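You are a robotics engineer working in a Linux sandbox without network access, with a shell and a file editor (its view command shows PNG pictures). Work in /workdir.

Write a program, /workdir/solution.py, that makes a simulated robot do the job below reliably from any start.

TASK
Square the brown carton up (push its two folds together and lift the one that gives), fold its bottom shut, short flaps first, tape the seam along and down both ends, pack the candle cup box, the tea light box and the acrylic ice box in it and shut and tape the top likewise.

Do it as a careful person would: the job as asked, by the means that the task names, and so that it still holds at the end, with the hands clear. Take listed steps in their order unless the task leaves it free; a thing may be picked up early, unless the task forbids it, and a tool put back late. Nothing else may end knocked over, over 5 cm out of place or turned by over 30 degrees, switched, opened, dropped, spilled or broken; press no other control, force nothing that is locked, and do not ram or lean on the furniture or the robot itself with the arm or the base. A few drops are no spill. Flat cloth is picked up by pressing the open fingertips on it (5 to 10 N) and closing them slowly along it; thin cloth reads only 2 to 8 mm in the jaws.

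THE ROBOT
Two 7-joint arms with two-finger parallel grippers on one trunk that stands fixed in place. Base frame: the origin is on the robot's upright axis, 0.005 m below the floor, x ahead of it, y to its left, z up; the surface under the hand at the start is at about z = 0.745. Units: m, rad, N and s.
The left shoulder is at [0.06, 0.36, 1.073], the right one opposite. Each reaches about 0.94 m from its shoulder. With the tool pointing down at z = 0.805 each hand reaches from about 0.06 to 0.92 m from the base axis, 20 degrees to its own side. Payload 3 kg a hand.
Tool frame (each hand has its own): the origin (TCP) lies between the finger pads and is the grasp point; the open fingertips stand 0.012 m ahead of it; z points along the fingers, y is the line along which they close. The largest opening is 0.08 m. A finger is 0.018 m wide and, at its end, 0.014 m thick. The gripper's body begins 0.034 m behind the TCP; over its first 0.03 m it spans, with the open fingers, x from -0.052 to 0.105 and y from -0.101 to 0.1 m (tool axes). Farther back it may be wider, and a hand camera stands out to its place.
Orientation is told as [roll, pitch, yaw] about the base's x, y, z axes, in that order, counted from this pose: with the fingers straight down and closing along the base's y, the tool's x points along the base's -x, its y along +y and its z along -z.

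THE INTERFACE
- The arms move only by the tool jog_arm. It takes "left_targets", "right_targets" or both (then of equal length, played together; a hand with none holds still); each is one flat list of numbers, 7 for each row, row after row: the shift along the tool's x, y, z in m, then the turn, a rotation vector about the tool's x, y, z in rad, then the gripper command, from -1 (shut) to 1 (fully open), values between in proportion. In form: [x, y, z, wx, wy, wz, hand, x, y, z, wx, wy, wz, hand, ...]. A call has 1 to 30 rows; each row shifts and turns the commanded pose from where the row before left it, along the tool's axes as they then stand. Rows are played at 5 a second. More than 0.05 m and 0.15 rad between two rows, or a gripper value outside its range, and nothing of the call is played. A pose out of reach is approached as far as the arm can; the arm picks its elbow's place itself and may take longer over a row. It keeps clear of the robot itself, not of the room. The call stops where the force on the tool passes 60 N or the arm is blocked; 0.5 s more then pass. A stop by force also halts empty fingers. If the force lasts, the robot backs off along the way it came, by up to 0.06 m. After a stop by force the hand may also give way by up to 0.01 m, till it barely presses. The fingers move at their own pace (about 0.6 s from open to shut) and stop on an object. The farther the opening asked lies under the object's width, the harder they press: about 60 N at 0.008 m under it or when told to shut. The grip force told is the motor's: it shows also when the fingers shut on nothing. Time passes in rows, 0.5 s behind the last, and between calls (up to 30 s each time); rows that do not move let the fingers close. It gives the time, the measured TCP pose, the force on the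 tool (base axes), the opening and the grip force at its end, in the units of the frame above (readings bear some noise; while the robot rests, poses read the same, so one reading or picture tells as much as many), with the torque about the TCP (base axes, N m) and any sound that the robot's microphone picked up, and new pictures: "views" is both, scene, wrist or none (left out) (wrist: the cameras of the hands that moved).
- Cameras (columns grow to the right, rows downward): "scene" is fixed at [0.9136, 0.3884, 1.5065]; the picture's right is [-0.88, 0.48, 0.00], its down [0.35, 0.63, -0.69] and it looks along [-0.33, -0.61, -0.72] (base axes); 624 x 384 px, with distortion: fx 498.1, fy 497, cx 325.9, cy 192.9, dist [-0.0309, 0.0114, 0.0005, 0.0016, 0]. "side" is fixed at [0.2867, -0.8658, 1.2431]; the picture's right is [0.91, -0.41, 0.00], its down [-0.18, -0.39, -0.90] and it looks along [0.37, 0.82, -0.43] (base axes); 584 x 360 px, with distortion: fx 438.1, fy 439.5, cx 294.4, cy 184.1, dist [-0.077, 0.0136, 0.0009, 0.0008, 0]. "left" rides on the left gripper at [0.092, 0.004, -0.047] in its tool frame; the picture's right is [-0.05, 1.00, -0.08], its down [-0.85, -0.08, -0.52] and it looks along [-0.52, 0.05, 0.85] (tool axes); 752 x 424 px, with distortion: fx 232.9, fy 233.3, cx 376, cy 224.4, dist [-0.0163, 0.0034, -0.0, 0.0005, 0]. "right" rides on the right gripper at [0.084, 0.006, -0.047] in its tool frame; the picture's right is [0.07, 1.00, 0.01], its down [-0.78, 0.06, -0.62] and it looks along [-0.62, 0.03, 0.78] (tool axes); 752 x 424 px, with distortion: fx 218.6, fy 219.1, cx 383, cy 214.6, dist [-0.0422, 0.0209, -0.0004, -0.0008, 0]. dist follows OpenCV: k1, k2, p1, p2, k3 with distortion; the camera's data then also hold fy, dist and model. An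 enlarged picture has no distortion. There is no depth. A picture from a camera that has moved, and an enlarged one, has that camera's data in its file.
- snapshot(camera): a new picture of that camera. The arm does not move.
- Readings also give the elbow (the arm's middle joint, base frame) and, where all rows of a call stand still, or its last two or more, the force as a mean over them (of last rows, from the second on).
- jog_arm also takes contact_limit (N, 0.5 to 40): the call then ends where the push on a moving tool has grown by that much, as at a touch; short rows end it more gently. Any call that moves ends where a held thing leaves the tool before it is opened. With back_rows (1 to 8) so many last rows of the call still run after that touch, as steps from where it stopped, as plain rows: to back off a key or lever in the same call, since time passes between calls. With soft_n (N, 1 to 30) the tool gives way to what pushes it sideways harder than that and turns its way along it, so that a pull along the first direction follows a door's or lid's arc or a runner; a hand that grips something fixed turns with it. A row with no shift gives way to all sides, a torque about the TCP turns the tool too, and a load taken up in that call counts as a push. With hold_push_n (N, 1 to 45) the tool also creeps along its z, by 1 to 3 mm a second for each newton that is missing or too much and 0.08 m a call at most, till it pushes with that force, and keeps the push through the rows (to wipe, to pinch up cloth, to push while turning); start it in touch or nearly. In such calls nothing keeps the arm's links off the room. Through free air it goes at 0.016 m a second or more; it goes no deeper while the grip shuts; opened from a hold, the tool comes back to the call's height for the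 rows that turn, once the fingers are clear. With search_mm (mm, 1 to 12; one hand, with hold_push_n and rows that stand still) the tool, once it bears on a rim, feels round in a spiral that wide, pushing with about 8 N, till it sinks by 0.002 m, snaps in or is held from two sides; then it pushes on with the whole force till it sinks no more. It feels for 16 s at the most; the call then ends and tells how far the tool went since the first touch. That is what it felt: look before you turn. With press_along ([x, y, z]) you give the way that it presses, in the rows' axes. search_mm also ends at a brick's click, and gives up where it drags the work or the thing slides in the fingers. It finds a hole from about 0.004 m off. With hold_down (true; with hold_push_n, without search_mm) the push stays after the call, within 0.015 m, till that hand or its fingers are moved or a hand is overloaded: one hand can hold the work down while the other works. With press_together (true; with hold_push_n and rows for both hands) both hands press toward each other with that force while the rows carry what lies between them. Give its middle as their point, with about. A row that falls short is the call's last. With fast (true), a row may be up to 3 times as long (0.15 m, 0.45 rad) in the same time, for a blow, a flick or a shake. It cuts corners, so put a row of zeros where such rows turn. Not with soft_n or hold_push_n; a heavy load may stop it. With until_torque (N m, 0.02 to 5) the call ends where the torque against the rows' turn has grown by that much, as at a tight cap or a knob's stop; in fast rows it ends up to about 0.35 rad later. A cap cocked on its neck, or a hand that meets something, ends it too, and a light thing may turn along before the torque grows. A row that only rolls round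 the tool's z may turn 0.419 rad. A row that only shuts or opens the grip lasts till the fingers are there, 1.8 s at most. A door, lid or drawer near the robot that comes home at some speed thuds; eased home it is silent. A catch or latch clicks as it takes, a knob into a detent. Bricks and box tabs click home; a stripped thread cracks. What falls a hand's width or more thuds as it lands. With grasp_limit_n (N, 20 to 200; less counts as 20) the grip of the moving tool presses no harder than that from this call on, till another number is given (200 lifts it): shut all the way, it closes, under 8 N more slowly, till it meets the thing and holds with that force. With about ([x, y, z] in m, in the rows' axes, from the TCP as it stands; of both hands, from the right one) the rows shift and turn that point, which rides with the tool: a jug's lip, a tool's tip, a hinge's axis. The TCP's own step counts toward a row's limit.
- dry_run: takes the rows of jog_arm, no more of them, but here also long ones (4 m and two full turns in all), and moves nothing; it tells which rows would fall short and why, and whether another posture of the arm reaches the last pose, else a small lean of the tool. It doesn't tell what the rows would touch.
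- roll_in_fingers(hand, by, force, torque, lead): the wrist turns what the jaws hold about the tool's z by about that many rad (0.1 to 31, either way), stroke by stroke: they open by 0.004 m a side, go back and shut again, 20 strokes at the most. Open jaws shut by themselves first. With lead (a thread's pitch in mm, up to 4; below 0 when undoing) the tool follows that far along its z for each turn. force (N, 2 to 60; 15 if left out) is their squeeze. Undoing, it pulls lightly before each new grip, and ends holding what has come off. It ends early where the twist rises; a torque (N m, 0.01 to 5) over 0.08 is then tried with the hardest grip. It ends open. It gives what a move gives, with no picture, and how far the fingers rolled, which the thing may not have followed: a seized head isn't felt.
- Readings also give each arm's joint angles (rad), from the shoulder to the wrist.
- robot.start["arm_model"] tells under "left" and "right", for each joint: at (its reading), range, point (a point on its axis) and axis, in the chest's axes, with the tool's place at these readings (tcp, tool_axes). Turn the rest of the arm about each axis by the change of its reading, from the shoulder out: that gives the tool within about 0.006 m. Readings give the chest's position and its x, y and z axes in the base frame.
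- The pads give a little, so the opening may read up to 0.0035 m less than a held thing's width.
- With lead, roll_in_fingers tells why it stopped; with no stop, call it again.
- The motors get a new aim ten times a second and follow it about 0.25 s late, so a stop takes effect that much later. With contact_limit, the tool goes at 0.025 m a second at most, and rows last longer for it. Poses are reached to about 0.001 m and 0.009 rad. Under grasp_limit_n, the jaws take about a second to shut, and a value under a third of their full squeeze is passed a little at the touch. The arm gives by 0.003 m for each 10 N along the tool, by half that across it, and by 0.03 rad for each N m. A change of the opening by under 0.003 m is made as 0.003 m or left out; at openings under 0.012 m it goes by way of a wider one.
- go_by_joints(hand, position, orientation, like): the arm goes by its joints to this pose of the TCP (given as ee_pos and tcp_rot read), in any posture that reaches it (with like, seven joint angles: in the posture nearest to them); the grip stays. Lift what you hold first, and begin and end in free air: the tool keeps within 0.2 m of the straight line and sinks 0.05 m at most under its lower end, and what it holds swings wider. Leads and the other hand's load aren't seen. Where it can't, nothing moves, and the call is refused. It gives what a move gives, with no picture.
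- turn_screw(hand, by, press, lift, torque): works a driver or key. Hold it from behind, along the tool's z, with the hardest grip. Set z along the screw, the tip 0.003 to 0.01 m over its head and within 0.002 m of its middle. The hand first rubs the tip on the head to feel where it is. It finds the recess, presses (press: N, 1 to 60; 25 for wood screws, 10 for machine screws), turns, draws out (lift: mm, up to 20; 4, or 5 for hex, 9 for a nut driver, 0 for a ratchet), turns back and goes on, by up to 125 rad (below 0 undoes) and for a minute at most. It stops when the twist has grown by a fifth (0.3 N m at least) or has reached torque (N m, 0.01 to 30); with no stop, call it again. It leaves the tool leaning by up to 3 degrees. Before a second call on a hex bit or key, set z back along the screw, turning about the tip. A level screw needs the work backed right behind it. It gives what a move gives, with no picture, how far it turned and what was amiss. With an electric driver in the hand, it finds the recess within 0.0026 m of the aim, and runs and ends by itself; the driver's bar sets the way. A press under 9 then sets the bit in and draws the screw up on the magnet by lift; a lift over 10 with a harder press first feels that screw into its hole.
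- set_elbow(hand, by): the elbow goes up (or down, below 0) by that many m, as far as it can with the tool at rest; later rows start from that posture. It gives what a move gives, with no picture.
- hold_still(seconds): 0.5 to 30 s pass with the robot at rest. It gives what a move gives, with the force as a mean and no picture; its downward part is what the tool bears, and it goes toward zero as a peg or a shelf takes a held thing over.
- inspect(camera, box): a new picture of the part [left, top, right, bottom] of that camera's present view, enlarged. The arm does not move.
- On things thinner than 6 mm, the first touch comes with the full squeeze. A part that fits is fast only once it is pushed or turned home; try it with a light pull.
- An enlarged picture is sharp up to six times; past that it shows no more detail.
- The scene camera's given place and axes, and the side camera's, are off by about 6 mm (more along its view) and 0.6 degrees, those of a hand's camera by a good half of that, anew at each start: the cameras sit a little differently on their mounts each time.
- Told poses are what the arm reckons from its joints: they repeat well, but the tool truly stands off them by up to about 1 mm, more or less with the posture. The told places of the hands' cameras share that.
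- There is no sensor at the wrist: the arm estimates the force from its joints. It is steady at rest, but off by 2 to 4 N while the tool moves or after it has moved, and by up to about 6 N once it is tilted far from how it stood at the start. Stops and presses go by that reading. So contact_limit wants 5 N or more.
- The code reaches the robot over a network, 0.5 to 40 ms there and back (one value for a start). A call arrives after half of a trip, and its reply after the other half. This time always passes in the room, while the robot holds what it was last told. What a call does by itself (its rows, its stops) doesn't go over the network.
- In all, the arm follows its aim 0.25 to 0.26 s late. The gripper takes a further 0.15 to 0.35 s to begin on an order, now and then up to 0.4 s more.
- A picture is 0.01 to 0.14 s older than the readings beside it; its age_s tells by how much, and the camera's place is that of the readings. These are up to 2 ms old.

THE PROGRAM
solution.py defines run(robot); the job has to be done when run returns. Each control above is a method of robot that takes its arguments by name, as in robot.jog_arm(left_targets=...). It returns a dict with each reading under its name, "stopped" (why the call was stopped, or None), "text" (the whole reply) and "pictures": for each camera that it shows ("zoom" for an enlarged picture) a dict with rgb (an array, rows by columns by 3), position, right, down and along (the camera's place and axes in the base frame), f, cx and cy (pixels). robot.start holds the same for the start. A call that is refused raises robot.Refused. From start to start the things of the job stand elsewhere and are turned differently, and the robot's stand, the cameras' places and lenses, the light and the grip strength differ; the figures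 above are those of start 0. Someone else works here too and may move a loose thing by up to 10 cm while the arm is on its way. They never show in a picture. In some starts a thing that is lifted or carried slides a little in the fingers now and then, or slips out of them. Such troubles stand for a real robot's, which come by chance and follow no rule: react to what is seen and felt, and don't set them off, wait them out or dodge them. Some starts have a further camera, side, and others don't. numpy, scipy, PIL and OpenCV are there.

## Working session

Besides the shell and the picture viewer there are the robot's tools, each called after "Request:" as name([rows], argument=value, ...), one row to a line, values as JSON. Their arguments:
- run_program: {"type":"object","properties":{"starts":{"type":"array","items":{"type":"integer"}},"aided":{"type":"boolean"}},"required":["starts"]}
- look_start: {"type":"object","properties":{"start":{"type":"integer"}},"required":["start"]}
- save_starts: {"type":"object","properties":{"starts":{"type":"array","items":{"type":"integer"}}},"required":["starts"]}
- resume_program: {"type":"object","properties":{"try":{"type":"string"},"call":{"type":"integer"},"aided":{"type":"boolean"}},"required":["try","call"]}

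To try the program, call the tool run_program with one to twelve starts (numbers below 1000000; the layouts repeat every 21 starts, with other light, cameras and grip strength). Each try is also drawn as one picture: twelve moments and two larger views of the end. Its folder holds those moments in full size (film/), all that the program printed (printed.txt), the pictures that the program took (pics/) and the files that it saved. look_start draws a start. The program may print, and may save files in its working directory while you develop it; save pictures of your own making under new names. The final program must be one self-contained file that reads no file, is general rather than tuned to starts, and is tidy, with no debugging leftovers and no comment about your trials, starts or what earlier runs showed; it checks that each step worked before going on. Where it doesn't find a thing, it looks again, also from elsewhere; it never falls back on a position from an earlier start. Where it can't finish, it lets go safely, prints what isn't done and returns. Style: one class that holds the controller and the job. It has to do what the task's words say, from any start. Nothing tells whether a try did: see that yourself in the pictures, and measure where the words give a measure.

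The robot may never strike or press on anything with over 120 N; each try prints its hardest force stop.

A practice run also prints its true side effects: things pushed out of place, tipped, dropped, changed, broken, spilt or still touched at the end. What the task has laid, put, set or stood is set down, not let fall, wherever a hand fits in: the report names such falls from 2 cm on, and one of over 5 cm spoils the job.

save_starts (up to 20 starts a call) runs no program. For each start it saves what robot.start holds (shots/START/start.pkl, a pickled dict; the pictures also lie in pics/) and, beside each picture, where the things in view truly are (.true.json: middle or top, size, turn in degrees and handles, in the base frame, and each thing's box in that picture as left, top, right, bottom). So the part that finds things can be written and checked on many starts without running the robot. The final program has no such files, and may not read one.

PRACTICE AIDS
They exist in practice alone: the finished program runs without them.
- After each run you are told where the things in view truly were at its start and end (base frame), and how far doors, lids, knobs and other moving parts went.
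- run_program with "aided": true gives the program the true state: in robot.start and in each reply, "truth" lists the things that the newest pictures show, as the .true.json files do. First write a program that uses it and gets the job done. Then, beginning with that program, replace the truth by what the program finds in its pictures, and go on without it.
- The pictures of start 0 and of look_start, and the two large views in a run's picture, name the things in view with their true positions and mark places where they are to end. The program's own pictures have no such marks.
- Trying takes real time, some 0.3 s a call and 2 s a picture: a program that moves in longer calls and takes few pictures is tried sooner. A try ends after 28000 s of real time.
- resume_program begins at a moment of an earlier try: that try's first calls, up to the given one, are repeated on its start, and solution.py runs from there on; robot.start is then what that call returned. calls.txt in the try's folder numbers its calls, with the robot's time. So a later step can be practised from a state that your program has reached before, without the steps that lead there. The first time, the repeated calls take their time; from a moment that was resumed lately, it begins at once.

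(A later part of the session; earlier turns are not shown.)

```bash
cd /workdir && cat src/a_head.py && cat src/b_motion.py
```

```text
"""Erects a flat carton, tapes its bottom, packs three boxes into it and tapes its top."""
import re
from contextlib import suppress
from itertools import islice, product, takewhile
from types import SimpleNamespace

import cv2
import numpy as np
from scipy.optimize import minimize
from scipy.spatial.transform import Rotation

X, Y, UP = np.eye(3)
DOWN = np.diag([-1.0, 1.0, -1.0])
NOWHERE = np.zeros((0, 3))
HANDS = ("left", "right")
SIDE = {"left": 1.0, "right": -1.0}
OTHER = {"left": "right", "right": "left"}
OPEN, SHUT, LEAST_STEP = 1.0, -1.0, 0.003
ARM, TABLE = 0.715, 0.743
ATTEMPTS = 5
REST = [0.0, -0.3, 0.0, 2.4, 0.0, 1.0, 0.0]
# Where the left hand looks round from: x, y, z, turn inward and tilt. The right hand mirrors it.
SURVEY = ((0.48, 0.2, 1.16, 0, -12), (0.72, 0.25, 1.1, 0, 0), (0.6, 0.17, 1.13, 85, -8), (0.6, 0.14, 1.13, 165, -15))

# The carton, in metres: wall lengths, hinge heights over its middle, flaps.
LENGTH, WIDTH, BOARD = 0.19, 0.135, 0.0035
LONG_HINGE, SHORT_HINGE, FLAP = 0.0503, 0.046, 0.0675
TO_FLAP_TIPS, TO_SHUT_FACE = 0.119, 0.0538
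FLAT = 2.0
# Opening it: the angle between its walls, how far the hands press past the folds, and the lean of each hand.
OPENING = ((FLAT, -0.02, 10, 20), (FLAT, 0, 10, 20), (FLAT, 0.018, 10, 20), (6, 0.018, 10, 20), (15, 0.012, 10, 20),
           (30, 0.007, 10, 20), (45, 0.005, 12, 25), (60, 0.001, 25, 30), (72, 0.001, 31, 30), (83, 0.001, 31, 30))
# Pushing a flap: its fold, how far from its hinge it is touched, and the hand's lean.
# The pads meet the flap squarely as long as they can: slanted, they slip, and the light carton slides away.
PUSHING = ((-62, 0.05, 62), (-25, 0.044, 84), (0, 0.044, 84), (15, 0.043, 74), (30, 0.043, 62), (45, 0.0385, 57),
           (60, 0.03, 57), (90, 0.027, 57), (105, 0.024, 57), (130, 0.021, 55))
# The roller's outermost places: along the seam, over the carton's middle, and the slope of the gun.
TAPE_CORNERS = ((0.14, 0.1, 10), (0.14, 0.007, 10), (-0.085, 0.062, -45), (-0.12, 0.064, -65), (-0.11, 0.005, -65))

BOXES = {
    "candle cup box": (0.115, 0.052, 0.042),
    "tea light box": (0.12, 0.042, 0.038),
    "acrylic ice box": (0.075, 0.05, 0.04),
}
# Where each goes, along the carton from its middle and over the table, and the roll and the pitch of the hand that
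# sets it there: rolled, the hand dips deeper into the opening.
PACKING = {
    "candle cup box": (0.0365, 0.042, 15, 12),
    "tea light box": (-0.0365, 0.043, -15, 12),
    "acrylic ice box": (0.025, 0.0705, 0, 0),
}
# The leans along a box with which a hand may grip it.
PITCHES = (0, -22, 22)

# Colours, as Lab's a and b over its lightness.
TINTS = {"candle cup box": (0.0, 0.0), "tea light box": (-0.26, -0.14), "acrylic ice box": (0.33, -0.39),
         "tape gun": (0.68, 0.47), "leaflet": (0.0, 0.05)}
CELL = 0.003
SETTING, SQUEEZE, ROLLING_FORCE, HANDLE = 7, 0.005, 5, 0.022

# Points over a hand's body, camera and neck in the tool frame, and over the end of a forearm from the wrist's joint.
HAND = np.array([*product((-0.045, 0.03), (-0.101, -0.05, 0, 0.05, 0.101), (-0.034, -0.07, -0.11)),
                 *product((0.074, 0.111), (-0.022, 0.022), (-0.05, -0.086)),
                 *((*rim, z) for rim in ((0.06, 0), (0, 0.06), (-0.06, 0), (0, -0.06)) for z in (-0.16, -0.2, -0.24, -0.29))])
FOREARM = np.array([*product((0.04, -0.05, -0.14), (-0.045, 0.04, 0.125), (-0.04, 0.04))])
# The camera and the edges of a fingertip in the tool frame; three places on the tape gun, from where it is gripped.
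CAMERA = np.array([0.088, 0.0, -0.047])
FINGERTIP = np.array([[0.0065, 0, 0.012], [-0.0065, 0, 0.012], [0.009, 0, 0.0095], [-0.009, 0, 0.0095]])
ROLL_TOP = np.array([0.074, 0.0275, 0.0245])
ROLLER = np.array([0.1807, -0.0327, 0.0])
SIDE_PLATE = np.array([0.14, -0.01, -0.029])


def require(condition, complaint):
    if not condition:
        raise RuntimeError(complaint)


def first(entry):
    return entry[0]


# ---------------------------------------------------------------------- geometry

def length(v):
    return np.linalg.norm(v, axis=-1)


def unit(v):
    return v / length(v)[..., None]


def cos(degrees):
    return np.cos(np.radians(degrees))


def sin(degrees):
    return np.sin(np.radians(degrees))


def wrap(degrees, period=360):
    return (degrees + period / 2) % period - period / 2


def heading(degrees):
    return np.array([cos(degrees), sin(degrees), 0.0])


def bearing(v):
    return np.degrees(np.arctan2(v @ Y, v @ X))


def turn(axis, degrees):
    return Rotation.from_rotvec(np.radians(degrees) * np.asarray(axis, float)).as_matrix()


def frame(z, x):
    """The axes whose z is given and whose x lies nearest to the given one."""
    z = unit(z)
    x = unit(x - z * (x @ z))
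    return np.column_stack([x, np.cross(z, x), z])


def slant(out, degrees):
    """The upright, leant toward `out`."""
    return UP * cos(degrees) + out * sin(degrees)


def lean(out, degrees):
    """A tool that points down, its wrist and its camera leant toward `out`."""
    return frame(-slant(out, degrees), slant(out, degrees + 90))


def touching(point, normal, axes):
    """The tool position at which the fingertips touch a plane at `point`."""
    tip = axes[:, 2] * 0.012
    return point - tip + normal * (tip @ normal - min(FINGERTIP @ axes.T @ normal))


def jaws(opening):
    return float(np.clip(opening / 0.04 - 1, -1, 1))


def back_from(pose, distance):
    return (pose[0] - pose[1][:, 2] * distance, *pose[1:])


def raised(pose, height):
    return (pose[0] + UP * height, *pose[1:])


def alike(pose, other):
    return length(pose[0] - other[0]) < 0.02 and Rotation.from_matrix(pose[1].T @ other[1]).magnitude() < 0.15


# ---------------------------------------------------------------------- the arms

def shoulder(hand):
    return np.array([0.06, 0.36 * SIDE[hand], 1.073])


def nearer_hands(item):
    return sorted(HANDS, key=lambda hand: length(shoulder(hand) - item.middle))


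def wrist(hand, position, axes):
    """Where the wrist's joint stands from the shoulder."""
    flange = position - axes[:, 2] * 0.21 - shoulder(hand)
    return flange - 0.088 * unit(flange - axes[:, 2] * (flange @ axes[:, 2:]))


def middle_roll(hand, position):
    return bearing(position - shoulder(hand)) - 45 * SIDE[hand]


def roll_of(hand, position, axes):
    """By how many degrees the tool is rolled from the middle of the wrist's range."""
    return wrap(bearing(np.cross(axes[:, 1], UP) - axes[:, 0]) - middle_roll(hand, position))


def swing_and_roll(hand, position, axes, before):
    """Splits an orientation into a tilt and a roll that stays in the wrist's range, or close to the roll before."""
    normal = np.cross(-UP, axes[:, 2])
    tilt = normal / max(np.linalg.norm(normal), 1e-9) * np.arccos(np.clip(-axes[2, 2], -1, 1))
    roll = np.radians(middle_roll(hand, position) + roll_of(hand, position, axes))
    step = wrap(roll - before, 2 * np.pi)
    return np.r_[tilt, before + step if abs(step) < 0.4 else roll]


def forearm(joint):
    """The direction of the forearm that brings the wrist's joint to its place."""
    reach = length(joint)[..., None]
    slope = np.arcsin(joint[..., 2:] / reach) - np.arccos(np.minimum((reach + 0.0476 / reach) / 0.786, 1)) - 0.21
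    return unit(joint * [1, 1, 0]) * np.cos(slope) + UP * np.sin(slope)


def strain(hand, position, axes):
    """How near a pose comes to the other hand's home or to an end of the reach, the wrist's bend or its roll. 1 is the end."""
    joint = wrist(hand, position, axes)
    reach, sideways = length(joint) / ARM, unit(np.cross(UP, joint))
    bend = np.cross(forearm(joint), sideways) @ axes[:, 2] - (sideways @ axes[:, 2]) ** 2
    roll = abs(roll_of(hand, position, axes)) / (190 + 32 * axes[2, 2])
    across = 0.73 - SIDE[hand] * (position - axes[:, 2] * 0.1) @ Y
    return np.max([across, reach, 1.24 - reach, 0.78 + 0.4 * bend, 0.7 + 0.3 * roll], axis=0)


def arm_points(hand, position, axes, grip=OPEN):
    """Points over the outside of a hand and its forearm, the twelve of the fingers first."""
    fingers = [(x, side * (0.02 * (grip + 1) + y), z) for side in (-1, 1) for x in (-0.009, 0.009)
               for y, z in ((0, 0.012), (0.014, 0.012), (0.02, -0.012))]
    joint = wrist(hand, position, axes)
    ahead = forearm(joint)
    hinge = unit(np.cross(ahead, axes[:, 2]))
    strut = (shoulder(hand) + joint)[..., None, :] + FOREARM @ np.stack([ahead, hinge, np.cross(ahead, hinge)], axis=-2)
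    return np.concatenate([position[..., None, :] + np.r_[fingers, HAND] @ axes.T, strut], axis=-2)


class CartonJob:
    """Drives the two arms through the whole job."""

    def __init__(self, robot):
        self.robot = robot
        self.reading = robot.start
        self.aim = {hand: self.pose(hand) for hand in HANDS}
        self.grip = {hand: OPEN for hand in HANDS}
        self.wound = {hand: 0.0 for hand in HANDS}
        self.mounts = {hand: SimpleNamespace(error=np.zeros(6)) for hand in HANDS}
        self.table, self.table_edges = TABLE, []
        self.carton = self.gun = self.leaflet = None
        self.boxes = []
        self.work = self.gun_home = self.load = self.slipped = self.roller = None
        self.holding_down = self.squared = False

    # ------------------------------------------------------------------ moving

    def pose(self, hand):
        axes = Rotation.from_euler("xyz", self.reading[hand + "_tcp_rot"]).as_matrix() @ DOWN
        return np.array(self.reading[hand + "_ee_pos"]), axes

    def force(self, hand):
        return np.array(self.reading[hand + "_ft_force"])

    def gap(self, hand):
        return self.reading[hand + "_finger_gap"]

    def twist(self, hand):
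        return abs(self.reading[hand + "_joint angles"][2])

    def by_leaflet(self, hand, pose):
        return clearance(arm_points(hand, *pose), blocks_of([self.leaflet])) < 0.025

    def rows(self, goals, speed, spin):
        """Divides the ways through the goals, (position, axes, grip) for each hand, into rows."""
        now = {hand: (*self.aim[hand], self.grip[hand]) for hand in goals}
        rows = {hand: [] for hand in goals}
        for stage in zip(*goals.values()):
            legs, count = {}, 1
            for hand, goal in zip(goals, stage):
                start = now[hand]
                goal = tuple(goal) + (None,) * (3 - len(goal))
                end = now[hand] = tuple(a if b is None else b for a, b in zip(start, goal))
                first = swing_and_roll(hand, *start[:2], self.wound[hand])
                last = swing_and_roll(hand, *end[:2], first[3])
                self.wound[hand] = last[3]
                angle = np.linalg.norm((last - first)[:3]) + abs(last[3] - first[3])
                pace = min(speed, 0.06) if self.by_leaflet(hand, start) or self.by_leaflet(hand, end) else speed
                count = max(count, int(np.ceil(max(length(end[0] - start[0]) / pace, angle / spin) / 0.2)))
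                legs[hand] = start[0], end[0], first, last, end[2]
            for hand, (here, there, first, last, grip) in legs.items():
                for share in np.arange(1, count + 1) / count:
                    angles = first + (last - first) * share
                    axes = Rotation.from_rotvec(angles[:3]) * Rotation.from_rotvec(UP * angles[3])
                    rows[hand].append((here + (there - here) * share, axes.as_matrix() @ DOWN, grip))
        return rows

    def targets(self, hand, rows):
        position, axes = self.aim[hand]
        numbers = []
        for there, to_axes, grip in rows:
            numbers += [*axes.T @ (there - position), *Rotation.from_matrix(axes.T @ to_axes).as_rotvec(), grip]
            position, axes = there, to_axes
        return [float(number) for number in numbers]

    def follow(self, goals, speed=0.22, spin=0.7, **options):
        """Moves the hands through their goals. Returns False where a touch ended the move. After a jolt that barely
        reached the force limit, the move goes on once."""
        rows, jolted = self.rows(goals, speed, spin), False
        while all(rows.values()):
            targets = {hand + "_targets": self.targets(hand, rows[hand][:30]) for hand in rows}
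            self.reading = self.robot.jog_arm(**targets, **options)
            stopped, short = self.reading["stopped"], re.search(r"out of reach.*?row (\d+)", self.reading["text"])
            jolt = not jolted and re.search(r"row (\d+).*its limit at 6[01] N", stopped or "")
            played = int((jolt or short or (0, 30))[1])
            wanted = {hand: rows[hand][:played][-1] for hand in rows}
            rows = {hand: [wanted[hand]] * bool(jolt) + rows[hand][played:] for hand in rows}
            for hand, row in wanted.items():
                self.aim[hand], self.grip[hand] = self.pose(hand) if stopped or short else row[:2], row[2]
            if stopped and not jolt:
                require("contact_limit" in options, stopped)
                return False
            require(not short or all(alike(row, self.aim[hand]) for hand, row in wanted.items()), "a pose was out of reach")
            if jolt or short:
                rows, jolted = self.rows(rows, 1.1 * speed, 0.72), jolted or jolt
        return True

    def move(self, *stages, **options):
        """Moves the hands together through stages, each a goal for every hand."""
        return self.follow({hand: [stage[hand] for stage in stages] for hand in stages[0]}, **options)

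    def shift(self, hands, by, **options):
        return self.move({hand: (self.aim[hand][0] + by,) for hand in hands}, **options)

    def withdraw(self, hands, distance, speed=0.1):
        self.move({hand: back_from(self.aim[hand], distance) for hand in hands}, speed=speed)

    def settle(self, hands=HANDS, grip=None, **options):
        """Lets the hands rest, so that their forces read true, and sets their fingers."""
        self.follow({hand: [(None, None, grip)] * 3 for hand in hands}, **options)

    def set_jaws(self, hand, *openings):
        self.follow({hand: [(None, None, jaws(opening)) for opening in openings for _ in range(4)]})

    def wait(self, seconds):
        self.reading = self.robot.hold_still(seconds=seconds)

    def above(self, hand, position, axes):
        """A place over all things on the table, as nearly above a pose as the arm reaches."""
        position = np.r_[position[:2], max(position[2], self.table + 0.32)]
        while np.linalg.norm(wrist(hand, position, axes)) > 0.97 * ARM:
            position = position + unit((shoulder(hand) - position) * [1, 1, 0]) * 0.005
        return position

    def travel(self, goals):
        """Goes up, over and down to goals in free air. What the hands then lack is made up in the next move."""
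        ways = {hand: [(self.above(hand, *self.aim[hand]),), (self.above(hand, *goal[:2]), *goal[1:]), goal, goal]
                for hand, goal in goals.items()}
        there = all(length(goal[0] - self.aim[hand][0]) < 0.005 for hand, goal in goals.items())
        self.follow({hand: way[2 * there:] for hand, way in ways.items()})
        self.aim.update({hand: self.pose(hand) for hand in goals})

    def home(self, *hands):
        """Brings hands aside, and unwinds an arm whose shoulder has twisted on the way."""
        goals = {hand: (np.array([0.45, 0.56 * SIDE[hand] - 0.04, self.table + 0.33]), DOWN) for hand in hands}
        try:
            if not all(alike(self.aim[hand], goals[hand]) for hand in hands):
                self.travel(goals)
        except RuntimeError as trouble:
            require(all(self.aim[hand][0][2] > self.table + 0.25 for hand in hands), trouble)
        for hand, goal in goals.items():
            if self.twist(hand) > 0.6 or not alike(self.aim[hand], goal):
                with suppress(self.robot.Refused):
                    self.reading = self.robot.go_by_joints(hand=hand, position=goal[0].tolist(), orientation=[0, 0, 0], like=REST)
                self.aim[hand] = self.pose(hand)

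    def make_way(self, hand):
        if not self.holding_down:
            self.home(OTHER[hand])
```

```bash
cd /workdir && cat src/e_handle.py src/j_job.py
```

```text
    # ------------------------------------------------------------------ handling things

    def tow(self, hand, pose, item, steps):
        self.move({hand: pose}, speed=0.05, contact_limit=8)
        require(length(self.pose(hand)[0] - pose[0]) < 0.004, "the fingers met something beside the " + item.name)
        self.follow({hand: [(None, None, jaws(0.068 / -pose[1][2, 2] - 0.002) if pose[2] == OPEN else SHUT)] * 6})
        self.log("towing", self.gap(hand), self.reading[hand + "_finger_force"], self.pose(hand)[0] - pose[0])
        self.follow({hand: [carried(pose[:2], item, step) for step in steps]}, speed=0.07, spin=0.4)
        self.settle([hand], pose[2])

    def drag(self, hand, pose, item, steps):
        self.move({hand: raised(pose, 0.006)}, speed=0.08)
        require(not self.move({hand: raised(pose, -0.012)}, speed=0.012, contact_limit=6),
                "the fingers do not meet the " + item.name)
        self.follow({hand: [carried(self.aim[hand], item, step) for step in steps[:1] * 5 + steps]}, speed=0.07, spin=0.4,
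                    hold_push_n={"carton": 16, "tape gun": 11}.get(item.name, 7), press_along=(-UP @ pose[1]).tolist())
        self.aim[hand] = self.pose(hand)

    def way_to_slide(self, steps, blocks):
        """The means, the hand and its pose that bring a thing along most easily, and the steps that they reach."""
        item, options = steps[0], []
        for draw, ways, bias in ((self.tow, tows(item), 0), (self.drag, presses(item), 12)):
            for hand, pose in ways:
                poses = [carried(pose, item, step) for step in steps]
                count = max(2, len([*takewhile(lambda there: strain(hand, *there[:2]) < 0.993, poses)]))
                effort = max(toil(hand, there, blocks) for there in poses[:count]) + 50 * (strain(hand, *pose[:2]) > 0.993)
                options.append((effort + bias + 5 * pose[1][2, 2] - 2 * count, draw, hand, pose, steps[:count]))
        return min(options, key=first)[1:]

    def slide(self, item, goal):
        """Draws a thing over the table toward a goal, in the fingers or under their pressing tips."""
        blocks = blocks_of(self.others(item))
        draw, hand, pose, steps = self.way_to_slide(between(item, goal), blocks)
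        least = min(room(hand, carried(pose, item, step), blocks) for step in steps)
        require(least > (-0.04 if self.carton.lying else -0.01), "the %s cannot be got at" % item.name)
        self.make_way(hand)
        self.approach(item, {hand: back_from(pose, 0.05)})
        draw(hand, pose, item, steps)
        self.log("slid", least)
        self.withdraw([hand], 0.04)
        item.middle, item.yaw = steps[-1].middle, steps[-1].yaw
        self.find(item)

    def take(self, item, goals, pitches=PITCHES):
        """Grips a thing in the way that suits both its place and one of its goals, and lifts it. Returns that goal."""
        blocks = blocks_of(self.others(item))
        _, hand, pose, goal = min([(toil(hand, pose, blocks) + toil(hand, carried(pose, item, goal), blocks), hand, pose, goal)
                                   for hand, pose in grips(item, pitches) for goal in goals], key=first)
        self.make_way(hand)
        self.settle([hand], OPEN)
        self.approach(item, {hand: raised(pose, 0.05)})
        require(self.move({hand: pose}, speed=0.05, contact_limit=8), "the fingers met something beside the " + item.name)
        empty = self.close_on(hand, item)
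        position, axes = self.pose(hand)
        offset = axes.T @ (item.middle - position) * [1, 0, 1]
        self.load = SimpleNamespace(hand=hand, item=item, offset=offset, axes=pose[1].T @ axes_of(item), empty=empty)
        self.shift([hand], UP * 0.06, speed=0.08)
        self.check_load()
        return goal

    def close_on(self, hand, item):
        """Grips the gun with full force and a box, whichever face it lies on, with the least. For that the jaws stop
        just short of it and are then asked for its width, which their least step takes them a millimetre past.
        Returns the gap at which they would stand with nothing between them."""
        if item is self.gun:
            self.set_jaws(hand, 0, 0)
            return 0.0
        for box, dent in product(laid(item, item.middle[2] - item.size[2] / 2), (0, 0.001, 0.002)):
            wide = box.size[1] - dent + 0.002
            self.set_jaws(hand, wide + 0.006, wide)
            empty = min(self.gap(hand), wide + 0.0005) - LEAST_STEP
            self.set_jaws(hand, empty + 0.0009)
            self.log("closed", 1000 * (empty - box.size[1]), 1000 * (self.gap(hand) - empty), self.reading[hand + "_finger_force"])
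            if self.squeezes(hand, empty):
                vars(item).update(vars(box))
                return empty
        raise RuntimeError("the fingers do not meet the " + item.name)

    def squeezes(self, hand, empty):
        return self.gap(hand) > empty + 0.00015 or self.reading[hand + "_finger_force"] > 1.1

    def load_width(self):
        return HANDLE if self.load.item is self.gun else self.load.item.size[1]

    def has_load(self):
        hand = self.load.hand
        return abs(self.gap(hand) - self.load_width()) < 0.005 and self.squeezes(hand, self.load.empty)

    def check_load(self):
        require(self.has_load(), "the %s is not in the fingers" % self.load.item.name)

    def look_at_load(self, hand, droops=(0,)):
        """Sees with a hand's camera how the held thing sits between the fingers, where it may have drooped by such angles."""
        load, views, found = self.load, self.look([hand]), []
        self.check_load()
        position, axes = self.pose(load.hand)
        for droop in droops:
            seen = changed(load.item, middle=position + axes @ load.offset, frame=axes @ load.axes, yaw=0.0, pitch=droop)
            knobs = [(seen, "middle", seen.frame[:, axis] * 0.004) for axis in (0, 2)] + [(seen, "pitch", 5.0)]
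            found.append((fit(views, [seen], knobs, span=40), seen))
        support, seen = max(found, key=first)
        self.log("load", seen, support)
        if support > 0.35:
            load.offset, load.axes = axes.T @ (seen.middle - position), axes.T @ axes_of(seen)

    def holding(self, goal):
        """The pose of the hand that brings the held thing to a goal."""
        axes = axes_of(goal) @ self.load.axes.T
        return goal.middle - axes @ self.load.offset, axes

    def set_down(self, goal, over=0.02, slack=0.008):
        """Lowers the held thing to a goal, feeling its way from so high over it, and lets it go."""
        hand, item = self.load.hand, self.load.item
        self.travel({hand: raised(self.holding(goal), over + 0.04)})
        self.look_at_load(hand)
        pose = self.holding(goal)
        self.move({hand: raised(pose, over + 0.03)}, {hand: raised(pose, over)}, speed=0.08)
        self.follow({hand: [raised(pose, height) for height in np.linspace(0.006, -0.002, 5)]}, speed=0.05, contact_limit=7)
        self.log("lowered", self.pose(hand)[0] - pose[0])
        self.check_load()
        require(self.pose(hand)[0][2] - pose[0][2] < slack, "the %s does not go down" % item.name)
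        self.settle([hand], jaws(self.load_width() + 0.009))
        item.middle, item.yaw, self.load = goal.middle, goal.yaw, None
        self.withdraw([hand], 0.035, speed=0.05)
        self.shift([hand], UP * over)

    def bring(self, item, goal):
        """Lifts a thing to a goal if one grip suits both places, or else slides it toward there."""
        blocks = blocks_of(self.others(item))
        if any(room(hand, carried(pose, item, goal), blocks) > 0.002 for hand, pose in self.free_grips(item)):
            self.set_down(self.take(item, [goal]))
        else:
            self.slide(item, goal)

    def uncover(self, item, pitches):
        """Shifts the squared carton where that leaves room to grip a thing. Returns whether it did."""
        shift = self.uncovering(item, pitches) if self.squared else None
        if shift is not None:
            self.bring_carton(self.carton.middle + shift)
        return shift is not None

    def clear_away(self, item, busy, pitches=PITCHES):
        """Brings a thing out of the busy points' way and to where it can be gripped."""
        if not self.free_grips(item):
            self.uncover(item, PITCHES)
        self.find(item)
        for _ in range(6):
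            if self.free_grips(item, pitches) and clearance(busy, blocks_of([item])) > 0.008:
                return
            needed = pitches if self.free_grips(item) else PITCHES
            if self.free_grips(item) and (spot := self.free_spot(item, busy, pitches)):
                self.bring(item, spot)
            elif self.uncover(item, needed):
                self.find(item)
            else:
                self.bring(item, self.within_grasp(item, self.others(item), needed))
        raise RuntimeError("the %s stays in the way" % item.name)

    def make_room(self, busy):
        """Clears the boxes from the busy points, first those that are free to grip."""
        boxes = [box for box in self.boxes if clearance(busy, blocks_of([box])) < 0.012]
        while boxes:
            boxes.sort(key=lambda box: not self.free_grips(box))
            self.clear_away(boxes.pop(0), busy)

    def way_of_gun(self, *fixed):
        """The room that it takes to draw the tape gun within reach past these things."""
        gun = self.gun
        if most_room(grips(gun, PITCHES), 0, blocks_of([self.leaflet])) > 0.002:
            return taken_up([dict(grips(gun, PITCHES))], [])
        steps = between(gun, self.within_grasp(gun, fixed))
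        _, hand, pose, _ = self.way_to_slide(steps, blocks_of(fixed))
        return taken_up([{hand: carried(pose, gun, step)} for step in steps], steps)

    def make_room_to_open(self):
        self.plan_work()
        work = self.work
        work.flat, work.room_to_open = self.plan_opening()
        work.gun_way = self.way_of_gun(self.leaflet, changed(work.flat, angle=35.0))
        busy = np.r_[work.room_to_open, taken_up([], between(self.carton, work.flat))]
        self.make_room(busy)
        if clearance(work.place[None] + UP * self.gun.middle[2], blocks_of([self.gun])) < 0.15:
            self.clear_away(self.gun, busy)

    def fetch_gun(self):
        """Draws the tape gun within reach while the carton still lies low under the forearm."""
        if not self.free_grips(self.gun):
            self.make_room(np.r_[self.work.room_to_open, self.way_of_gun(self.leaflet, self.carton)])
            self.clear_away(self.gun, taken_up([dict(raising(self.carton, 0.04))], []))
            self.find(self.carton)
        self.work.gun, self.work.gun_way = self.gun, NOWHERE

    def make_room_to_tape(self):
        self.make_room(np.r_[self.work.room_ahead, taken_up([dict(grips(self.gun, PITCHES))], [])])

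    def put_gun_back(self):
        gun, home = self.gun, self.gun_home
        for distance in (0.02, 0.03, 0.034, 0.037, 0.04):
            self.find(gun)
            if near(gun, home, distance, 500 * distance):
                return
            self.bring(gun, home)
        raise RuntimeError("the tape gun is not in its place")

    # ------------------------------------------------------------------ the job

    def recover(self):
        """Lets go, sets down what is held and brings the hands clear."""
        self.aim, self.holding_down = {hand: self.pose(hand) for hand in HANDS}, False
        load = self.load
        if load and not self.has_load():
            self.load, self.slipped = None, load.item
            load.item.middle = np.r_[self.aim[load.hand][0][:2], load.item.middle[2]]
        free = [hand for hand in HANDS if not self.load or hand != load.hand]
        self.settle(free, OPEN)
        with suppress(RuntimeError):
            self.withdraw(free, 0.03)
        self.home(*free)
        if self.load:
            self.home(load.hand)
            self.set_down(changed(load.item))
            self.home(load.hand)

    def insist(self, step, *arguments):
        """Takes a step; where that fails, lets go, looks again and takes it anew."""
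        for attempt in range(1, ATTEMPTS + 1):
            try:
                if self.work and attempt > 1:
                    self.find(self.carton) if self.carton.lying else self.find_carton()
                    if self.squared and step != self.pack:
                        self.restore_carton()
                return step(*arguments)
            except (RuntimeError, self.robot.Refused) as trouble:
                print("Trouble:", trouble)
                self.log("trouble")
                self.recover()
                if attempt == ATTEMPTS:
                    raise

    def parts(self):
        long_flaps = [(self.trap_short_flaps,), (self.swivel, True), (self.fold_last_flap,)]
        return [
            ("finding the things and making room", [(self.survey,), (self.make_room_to_open,)]),
            ("squaring the carton up", [(self.open_up,), (self.fetch_gun,), (self.stand_up,), (self.shear,)]),
            ("folding the bottom shut", [(self.fold_short_flaps, 130), *long_flaps]),
            ("taping the bottom", [(self.make_room_to_tape,), (self.tape,)]),
            ("turning the carton over", [(self.turn_over,), (self.splay, True), (self.swivel, False), (self.splay, False)]),
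            *(("packing the " + name, [(self.pack, name), (self.find_carton,)]) for name in PACKING),
            ("folding the top shut", [(self.restore_carton,), (self.fold_short_flaps, 105), *long_flaps]),
            ("taping the top", [(self.tape,)]),
            ("putting the tape gun back", [(self.put_gun_back,), (self.home, *HANDS)]),
        ]

    def run(self):
        parts = self.parts()
        try:
            while parts:
                for step in parts[0][1]:
                    self.insist(*step)
                parts.pop(0)
            print("The carton is packed, shut and taped.")
        except (RuntimeError, self.robot.Refused) as trouble:
            print("Stopped (%s). Not done: %s, and all that follows it." % (trouble, parts[0][0]))
```

```bash
cd /workdir && cat src/g_flaps.py src/h_tape.py
```

```text
    # ------------------------------------------------------------------ flaps

    def shut_on_flaps(self, hands, lift=0.0):
        self.settle(hands, SHUT)
        self.shift(hands, UP * lift)
        require(all(0.0012 < self.gap(hand) < 0.006 for hand in hands), "a flap is not in the fingers")

    def pinch(self, flaps, splay, tilt):
        """Takes hold of flaps that are splayed so far, and brings them to the hands' tilt."""
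        poses = {hand: (*on_flap(*flap, splay, tilt), jaws(0.026 + 0.001 * abs(tilt - splay))) for hand, flap in flaps.items()}
        self.approach(self.carton, {hand: back_from(pose, 0.07) for hand, pose in poses.items()})
        self.move(poses, speed=0.08)
        self.move({hand: (*on_flap(*flap, tilt), jaws(0.02)) for hand, flap in flaps.items()}, speed=0.05)
        self.shut_on_flaps(flaps)

    def let_go(self, hands, opening=0.04):
        self.settle(hands, jaws(opening))
        self.withdraw(hands, 0.06)

    def splay(self, long):
        """Bends two opposite flaps outward till they stay there."""
        flaps, folds = held_flaps(self.carton, long), self.carton.folds[int(long)::2]
        if max(folds) < -25:
            return
        self.pinch(flaps, 0, 35 if long else 22)
        stages = (45, 0), (60, 0.01), (75, 0.03), (90, 0.05), (107, 0.08), (90, 0.06), (70, 0.03), (55, 0.01), (55, 0.001)
        self.move(*(bending(flaps, *stage) for stage in stages), speed=0.1, spin=0.5)
        self.carton.folds[int(long)::2] = -52
        self.let_go(HANDS)
        self.find_carton()
        require(max(self.carton.folds[int(long)::2]) < -25, "the flaps do not stay out")

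    def swivel(self, long):
        """Turns the carton till its long or its short walls face the hands."""
        by = wrap(self.work.yaws[long] - self.carton.yaw + 60, 180) - 60
        self.draw_by_flap(changed(self.carton, middle=self.work.place + UP * self.carton.middle[2], yaw=self.carton.yaw + by))

    def draw_by_flap(self, goal):
        """Slides and turns the carton to a goal by its near flap."""
        carton = self.carton
        flaps, splay = swivelling(carton, goal.middle, goal.yaw - carton.yaw), -carton.folds[flap_index(carton, near_flap(carton))]
        tilt = np.clip(splay, 0, 20)
        self.make_way("left")
        self.pinch({"left": flaps[0]}, splay, tilt)
        self.move(*(bending({"left": flap}, tilt, 0.001) for flap in flaps), speed=0.08, spin=0.5)
        vars(carton).update(vars(goal))
        self.let_go(["left"])
        self.find_carton()
        require(near(carton, goal, 0.02, 6), "the carton does not follow")

    def push_in(self, outs, deepest):
        """Pushes flaps in, and holds them till their creases have set."""
        self.move(pushing(self.carton, outs, -62), speed=0.1)
        self.move(*(pushing(self.carton, outs, fold) for fold in np.linspace(-55, deepest, 20)), speed=0.045)
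        self.log("pushed")
        self.wait(SETTING)
        self.move(*(pushing(self.carton, outs, fold) for fold in (90, 75, 60, 45)), speed=0.04)
        self.withdraw(outs, 0.06)

    def fold_short_flaps(self, deepest):
        """Folds both at once, so that each hand holds the carton against the other."""
        carton, outs = self.carton, sides(self.carton, False)
        self.approach(carton, pushing(carton, outs, -62, 0.05))
        self.push_in(outs, deepest)
        carton.folds[::2] = deepest / 2
        self.find_carton()
        require(min(carton.folds[::2]) > 35, "a short flap stands up again")

    def fold_last_flap(self):
        """One hand holds the carton down by its folded long flap while the other one pushes the second in."""
        carton, outs = self.carton, sides(self.carton, True)
        pusher, holder = sorted(HANDS, key=lambda hand: carton.folds[flap_index(carton, outs[hand])])
        down, flap = pressing(carton, outs[holder], outs[holder]), {pusher: outs[pusher]}
        self.approach(carton, {holder: raised(down[0], 0.03), **pushing(carton, flap, -62, 0.05)})
        self.follow({holder: down}, speed=0.05)
        self.push_in(flap, 100)
        self.follow({holder: down[::-1]}, speed=0.04)
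        carton.folds[1::2] = 50
        self.find_carton()
        require(min(carton.folds[1::2]) > 30, "a long flap stands up again")

    def trap_short_flaps(self):
        """The right hand holds the short flaps shut while the left one rolls the far long flap over them. Then the
        right one presses that flap home, so that it keeps them down."""
        carton, out = self.carton, far_side(self.carton)
        index = flap_index(carton, out)
        rest = min(carton.folds[index], 45)
        before = trapping(carton, rest, 0.07, 0.04)
        self.approach(carton, {**before, "left": (*raised(before["left"], 0.05), jaws(0.036))})
        self.move(before, trapping(carton, rest, 0.07), speed=0.08)
        self.shut_on_flaps(["left"])
        self.move(*(trapping(carton, fold, -0.003) for fold in np.linspace(rest, 40, 10)), trapping(carton, 45, 0.02),
                  trapping(carton, 58, 0.06), speed=0.06, spin=0.5)
        down = pressing(carton, out, -out)
        self.follow({"right": [raised(down[1], 0.025), down[1]]}, speed=0.06)
        self.let_go(["left"], 0.014)
        self.log("handed over")
        self.follow({"right": down[2:]}, speed=0.04)
        self.wait(SETTING)
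        self.follow({"right": down[::-1]}, speed=0.04)
        carton.folds[::2], carton.folds[index] = 85, 50
        self.find_carton()
        require(carton.folds[index] > 30, "the long flap does not stay over the short ones")

    def clasp(self, turned, height, lift):
        """Takes the carton between the fingertips of both hands, and lifts it."""
        carton, outs = self.carton, sides(self.carton, True)
        self.approach(carton, {hand: (carton.middle + slant(out, 35) * 0.22, lean(out, 25), OPEN) for hand, out in outs.items()})
        self.move(*(clasping(carton, height + over, turned, -away) for over, away in ((0.17, 0.06), (0.06, 0.04), (0, 0.03))))
        self.settle()
        self.aim = {hand: self.pose(hand) for hand in HANDS}
        free = self.force("left") - self.force("right")
        self.move(clasping(carton, height, turned, SQUEEZE), speed=0.04)
        self.move(clasping(carton, height + lift, turned, SQUEEZE), speed=0.07)
        self.log("clasped", (self.force("left") - self.force("right") - free) @ outs["left"])
        require((self.force("left") - self.force("right") - free) @ outs["left"] > 5, "the carton is not clasped")

    def bring_carton(self, place):
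        """Brings the squared carton to a place, turned as the work wants it."""
        carton, long = self.carton, abs(wrap(self.carton.yaw, 180)) < 45
        goal = changed(carton, middle=np.r_[place[:2], carton.middle[2]], yaw=carton.yaw + wrap(self.work.yaws[long] - carton.yaw, 180))
        if near(carton, goal, 0.02, 6):
            return
        if min(carton.folds) < 20:
            return self.draw_by_flap(goal)
        turned = 2 * carton.lower_fold
        self.clasp(turned, 0.02, 0.015)
        self.move(*(clasping(step, 0.035, turned, SQUEEZE) for step in between(carton, goal)),
                  *(clasping(goal, 0.021, turned, squeeze) for squeeze in (SQUEEZE, -0.03)), speed=0.05, spin=0.3)
        self.move(clasping(goal, 0.19, turned, -0.06))
        vars(carton).update(vars(goal))
        self.find_carton()

    def restore_carton(self):
        self.bring_carton(self.work.place)

    def turn_over(self):
        """Turns the carton between both hands onto its shut bottom."""
        carton = changed(self.carton)
        if carton.lower_fold:
            return
        self.clasp(0, 0, 0.06)
        self.move(*(clasping(carton, 0.06, turned, SQUEEZE) for turned in range(6, 181, 6)),
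                  clasping(carton, -0.035, 180, SQUEEZE), speed=0.07)
        self.move(clasping(carton, -0.05, 180, SQUEEZE), speed=0.025, contact_limit=8)
        self.log("turned")
        vars(self.carton).update(vars(self.standing(carton.middle, carton.yaw, True)))
        self.work.room_ahead = NOWHERE
        self.move(clasping(carton, -0.047, 180, -0.03), speed=0.06)
        self.move(clasping(carton, 0.17, 180, -0.06))
        self.find_carton()

    def shows_inside(self, box):
        views, carton = self.find(self.carton), self.carton
        return tinted(views, changed(box, middle=carton.middle, yaw=carton.yaw, size=(LENGTH, WIDTH, 2 * SHORT_HINGE))) > 0.08

    def set_in(self, box):
        """Sets a box crosswise into the carton, at any depth that lets the flaps shut."""
        offset, height, roll, *pitches = PACKING[box.name]
        self.clear_away(box, self.work.room_ahead, pitches)
        along = heading(wrap(self.carton.yaw - 90, 180) + 90)
        middle = np.r_[(self.carton.middle + along * offset)[:2], self.table + height]
        goals = [changed(box, middle=middle, yaw=bearing(along) + by, frame=turn(np.cross(along, UP), roll)) for by in (90, -90)]
        goal, over = self.take(box, goals, pitches), 0.095 if roll else 0.06
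        self.approach(self.carton, {self.load.hand: raised(self.holding(goal), over + 0.04)})
        self.set_down(goal, over, slack=0.08 - height)

    def pack(self, name):
        """Packs a box, unless an attempt that was cut short has left it in the carton."""
        box = next(box for box in self.boxes if box.name == name)
        if not ((box is self.slipped or near(box, self.carton, 0.06, 360)) and self.shows_inside(box)):
            self.set_in(box)
        self.boxes = [other for other in self.boxes if other is not box]

    # ------------------------------------------------------------------ tape

    def hold_down(self, along, axes, opening, depth):
        """Presses the left fingertips on the long flaps, so that they lie shut."""
        pose = touching(self.carton.middle + seam(self.carton) * along + UP * TO_SHUT_FACE, UP, axes), axes, jaws(opening)
        if self.holding_down:
            self.travel({"left": raised(pose, 0.07)})
        else:
            self.approach(self.carton, {"left": raised(pose, 0.07)})
        self.move({"left": raised(pose, 0.005)}, speed=0.05)
        self.move({"left": raised(pose, -depth)}, speed=0.02)
        self.holding_down = True
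        self.log("holding")

    def roll(self, *places, speed=0.04):
        """Brings the gun's roller through places: along the seam, over the carton's middle, and the gun's slope."""
        way = []
        for place in places:
            count = int(abs(place[2] - self.roller[2]) / 5) + 1
            way += [self.holding(rolling(self.carton, *step)) for step in np.linspace(self.roller, place, count + 1)[1:]]
            self.roller = np.array(place)
        self.follow({"right": way + way[-1:] * 2}, speed=speed, spin=0.45)
        self.log("roll")

    def roller_place(self):
        position, axes = self.pose("right")
        offset = position + axes @ (self.load.offset + self.load.axes @ ROLLER) - self.carton.middle
        return np.array([offset @ seam(self.carton), offset[2]])

    def give(self, normal, slope):
        """How far the roller yields to 1 N from a surface whose normal is given in the section."""
        lever = np.cross(rolling(self.carton, 0, 0, slope).frame @ ROLLER, seam(self.carton) * normal[0] + UP * normal[1])
        return 0.00015 + 0.03 * lever @ lever

    def feel(self, place, normal):
        """Presses the roller on a surface expected at `place`. Returns by how much that stands out farther."""
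        direction = seam(self.carton) * normal[0] + UP * normal[1]
        step = np.r_[normal, 0] * self.give(normal, place[2]) * ROLLING_FORCE
        free = self.force("right") @ direction
        for attempt in range(1, 7):
            self.roll(place - step * attempt, speed=0.02)
            if self.force("right") @ direction - free > 0.6 * ROLLING_FORCE:
                return (self.roller_place() - place[:2]) @ normal
        raise RuntimeError("the roller does not meet the carton")

    def straighten_gun(self):
        """The left hand looks at the hanging gun, and pushes it straight where it has drooped in the right one's fingers."""
        load, ahead, (position, axes) = self.load, seam(self.carton), self.aim["right"]
        for _ in range(3):
            self.travel({"left": (self.carton.middle - ahead * 0.04 + UP * 0.34, lean(-ahead, 45), OPEN)})
            self.look_at_load("left", (0, 7, 14, 21))
            if load.axes[2, 0] < sin(2.5):
                return
            load.axes, tool = DOWN, lean(axes[:, 2], 70)
            pose = touching(position + axes @ (load.offset + DOWN @ SIDE_PLATE - UP * 0.005), axes[:, 2], tool), tool, jaws(0.014)
            before, away = ((pose[0] + axes[:, 2] * distance, *pose[1:]) for distance in (0.08, 0.16))
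            self.follow({"left": [raised(away, 0.1), before]})
            self.follow({"left": [pose] * 3}, speed=0.04)
            self.log("straightened")
            self.follow({"left": [before, raised(away, 0.1)]})
        raise RuntimeError("the tape gun does not sit straight")

    def tape_far_end(self):
        self.roll((0.118, 0.007, 10))
        far = 0.1085 + self.feel((0.1085, 0.007, 10), (1, 0))
        pressed = far - ROLLING_FORCE * self.give((1, 0), 10)
        self.roll((pressed, 0.048, 10))
        self.roll((pressed, 0.066, 10), (far - 0.018, 0.069, 10))
        return far

    def tape_seam(self, far):
        """Rolls along the seam, while the left hand changes from its near end to its far one."""
        left = sides(self.carton, True)["left"]
        top = 0.0638 + self.feel((far - 0.02, 0.0638, 10), (0, 1))
        places = [(along, top - 1.2 * ROLLING_FORCE * self.give((0, 1), slope), slope)
                  for along, slope in ((0.06, 10), (-0.005, 10), (-0.025, -5), (-0.045, -18), (-0.065, -32), (-0.085, -45))]
        self.roll(*places[:2])
        self.shift(["left"], UP * 0.06, speed=0.1)
        self.move({"left": (self.aim["left"][0] + left * 0.2 + UP * 0.03, lean(left, 15), jaws(0.028))})
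        self.roll(*places[2:])
        self.hold_down(0.06, lean(left, 15), 0.028, 0.005)

    def tape_near_end(self):
        """Rolls down the near wall and tips the gun till its blade cuts the tape."""
        self.roll((-0.097, 0.061, -52), (-0.117, 0.064, -62), (-0.117, 0.041, -65), speed=0.025)
        pressed = -0.1085 - self.feel((-0.1085, 0.041, -65), (-1, 0)) + ROLLING_FORCE * self.give((-1, 0), -65)
        self.roll((pressed, 0.005, -65))
        for slope in range(-54, -11, 6):
            self.roll((pressed, 0.005, slope))
            if "snap" in self.reading["text"]:
                break
        self.roll((-0.13, 0.01, slope))

    def tape(self):
        """Lays one strip up the far end, along the seam and down the near end."""
        carton = self.carton
        self.clear_away(self.gun, self.work.whole_room)
        self.restore_carton()
        self.take(self.gun, [self.gun])
        self.home("right")
        self.roller = 0.14, 0.12, 10
        aside = np.array([0.6, -0.3, self.table + 0.36]), self.holding(rolling(carton, 0, 0, -70))[1]
        self.follow({"right": [aside, self.holding(rolling(carton, *self.roller))]})
        self.straighten_gun()
        self.hold_down(-0.07, lean(-seam(carton), 20), 0.074, 0.007)
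        self.roll(self.roller, (0.14, 0.007, 10), speed=0.15)
        self.settle(["right"])
        self.aim["right"] = self.pose("right")
        self.tape_seam(self.tape_far_end())
        self.tape_near_end()
        self.holding_down = False
        self.shift(["left"], UP * 0.08, speed=0.1)
        self.home("left")
        self.roll((-0.13, 0.15, -10), speed=0.15)
        self.move({"right": aside})
        self.home("right")
        carton.folds[:] = 90
        self.set_down(changed(self.gun))
        self.find_carton()
        require(min(carton.folds[1::2]) > 62, "the tape does not hold the flaps")
```

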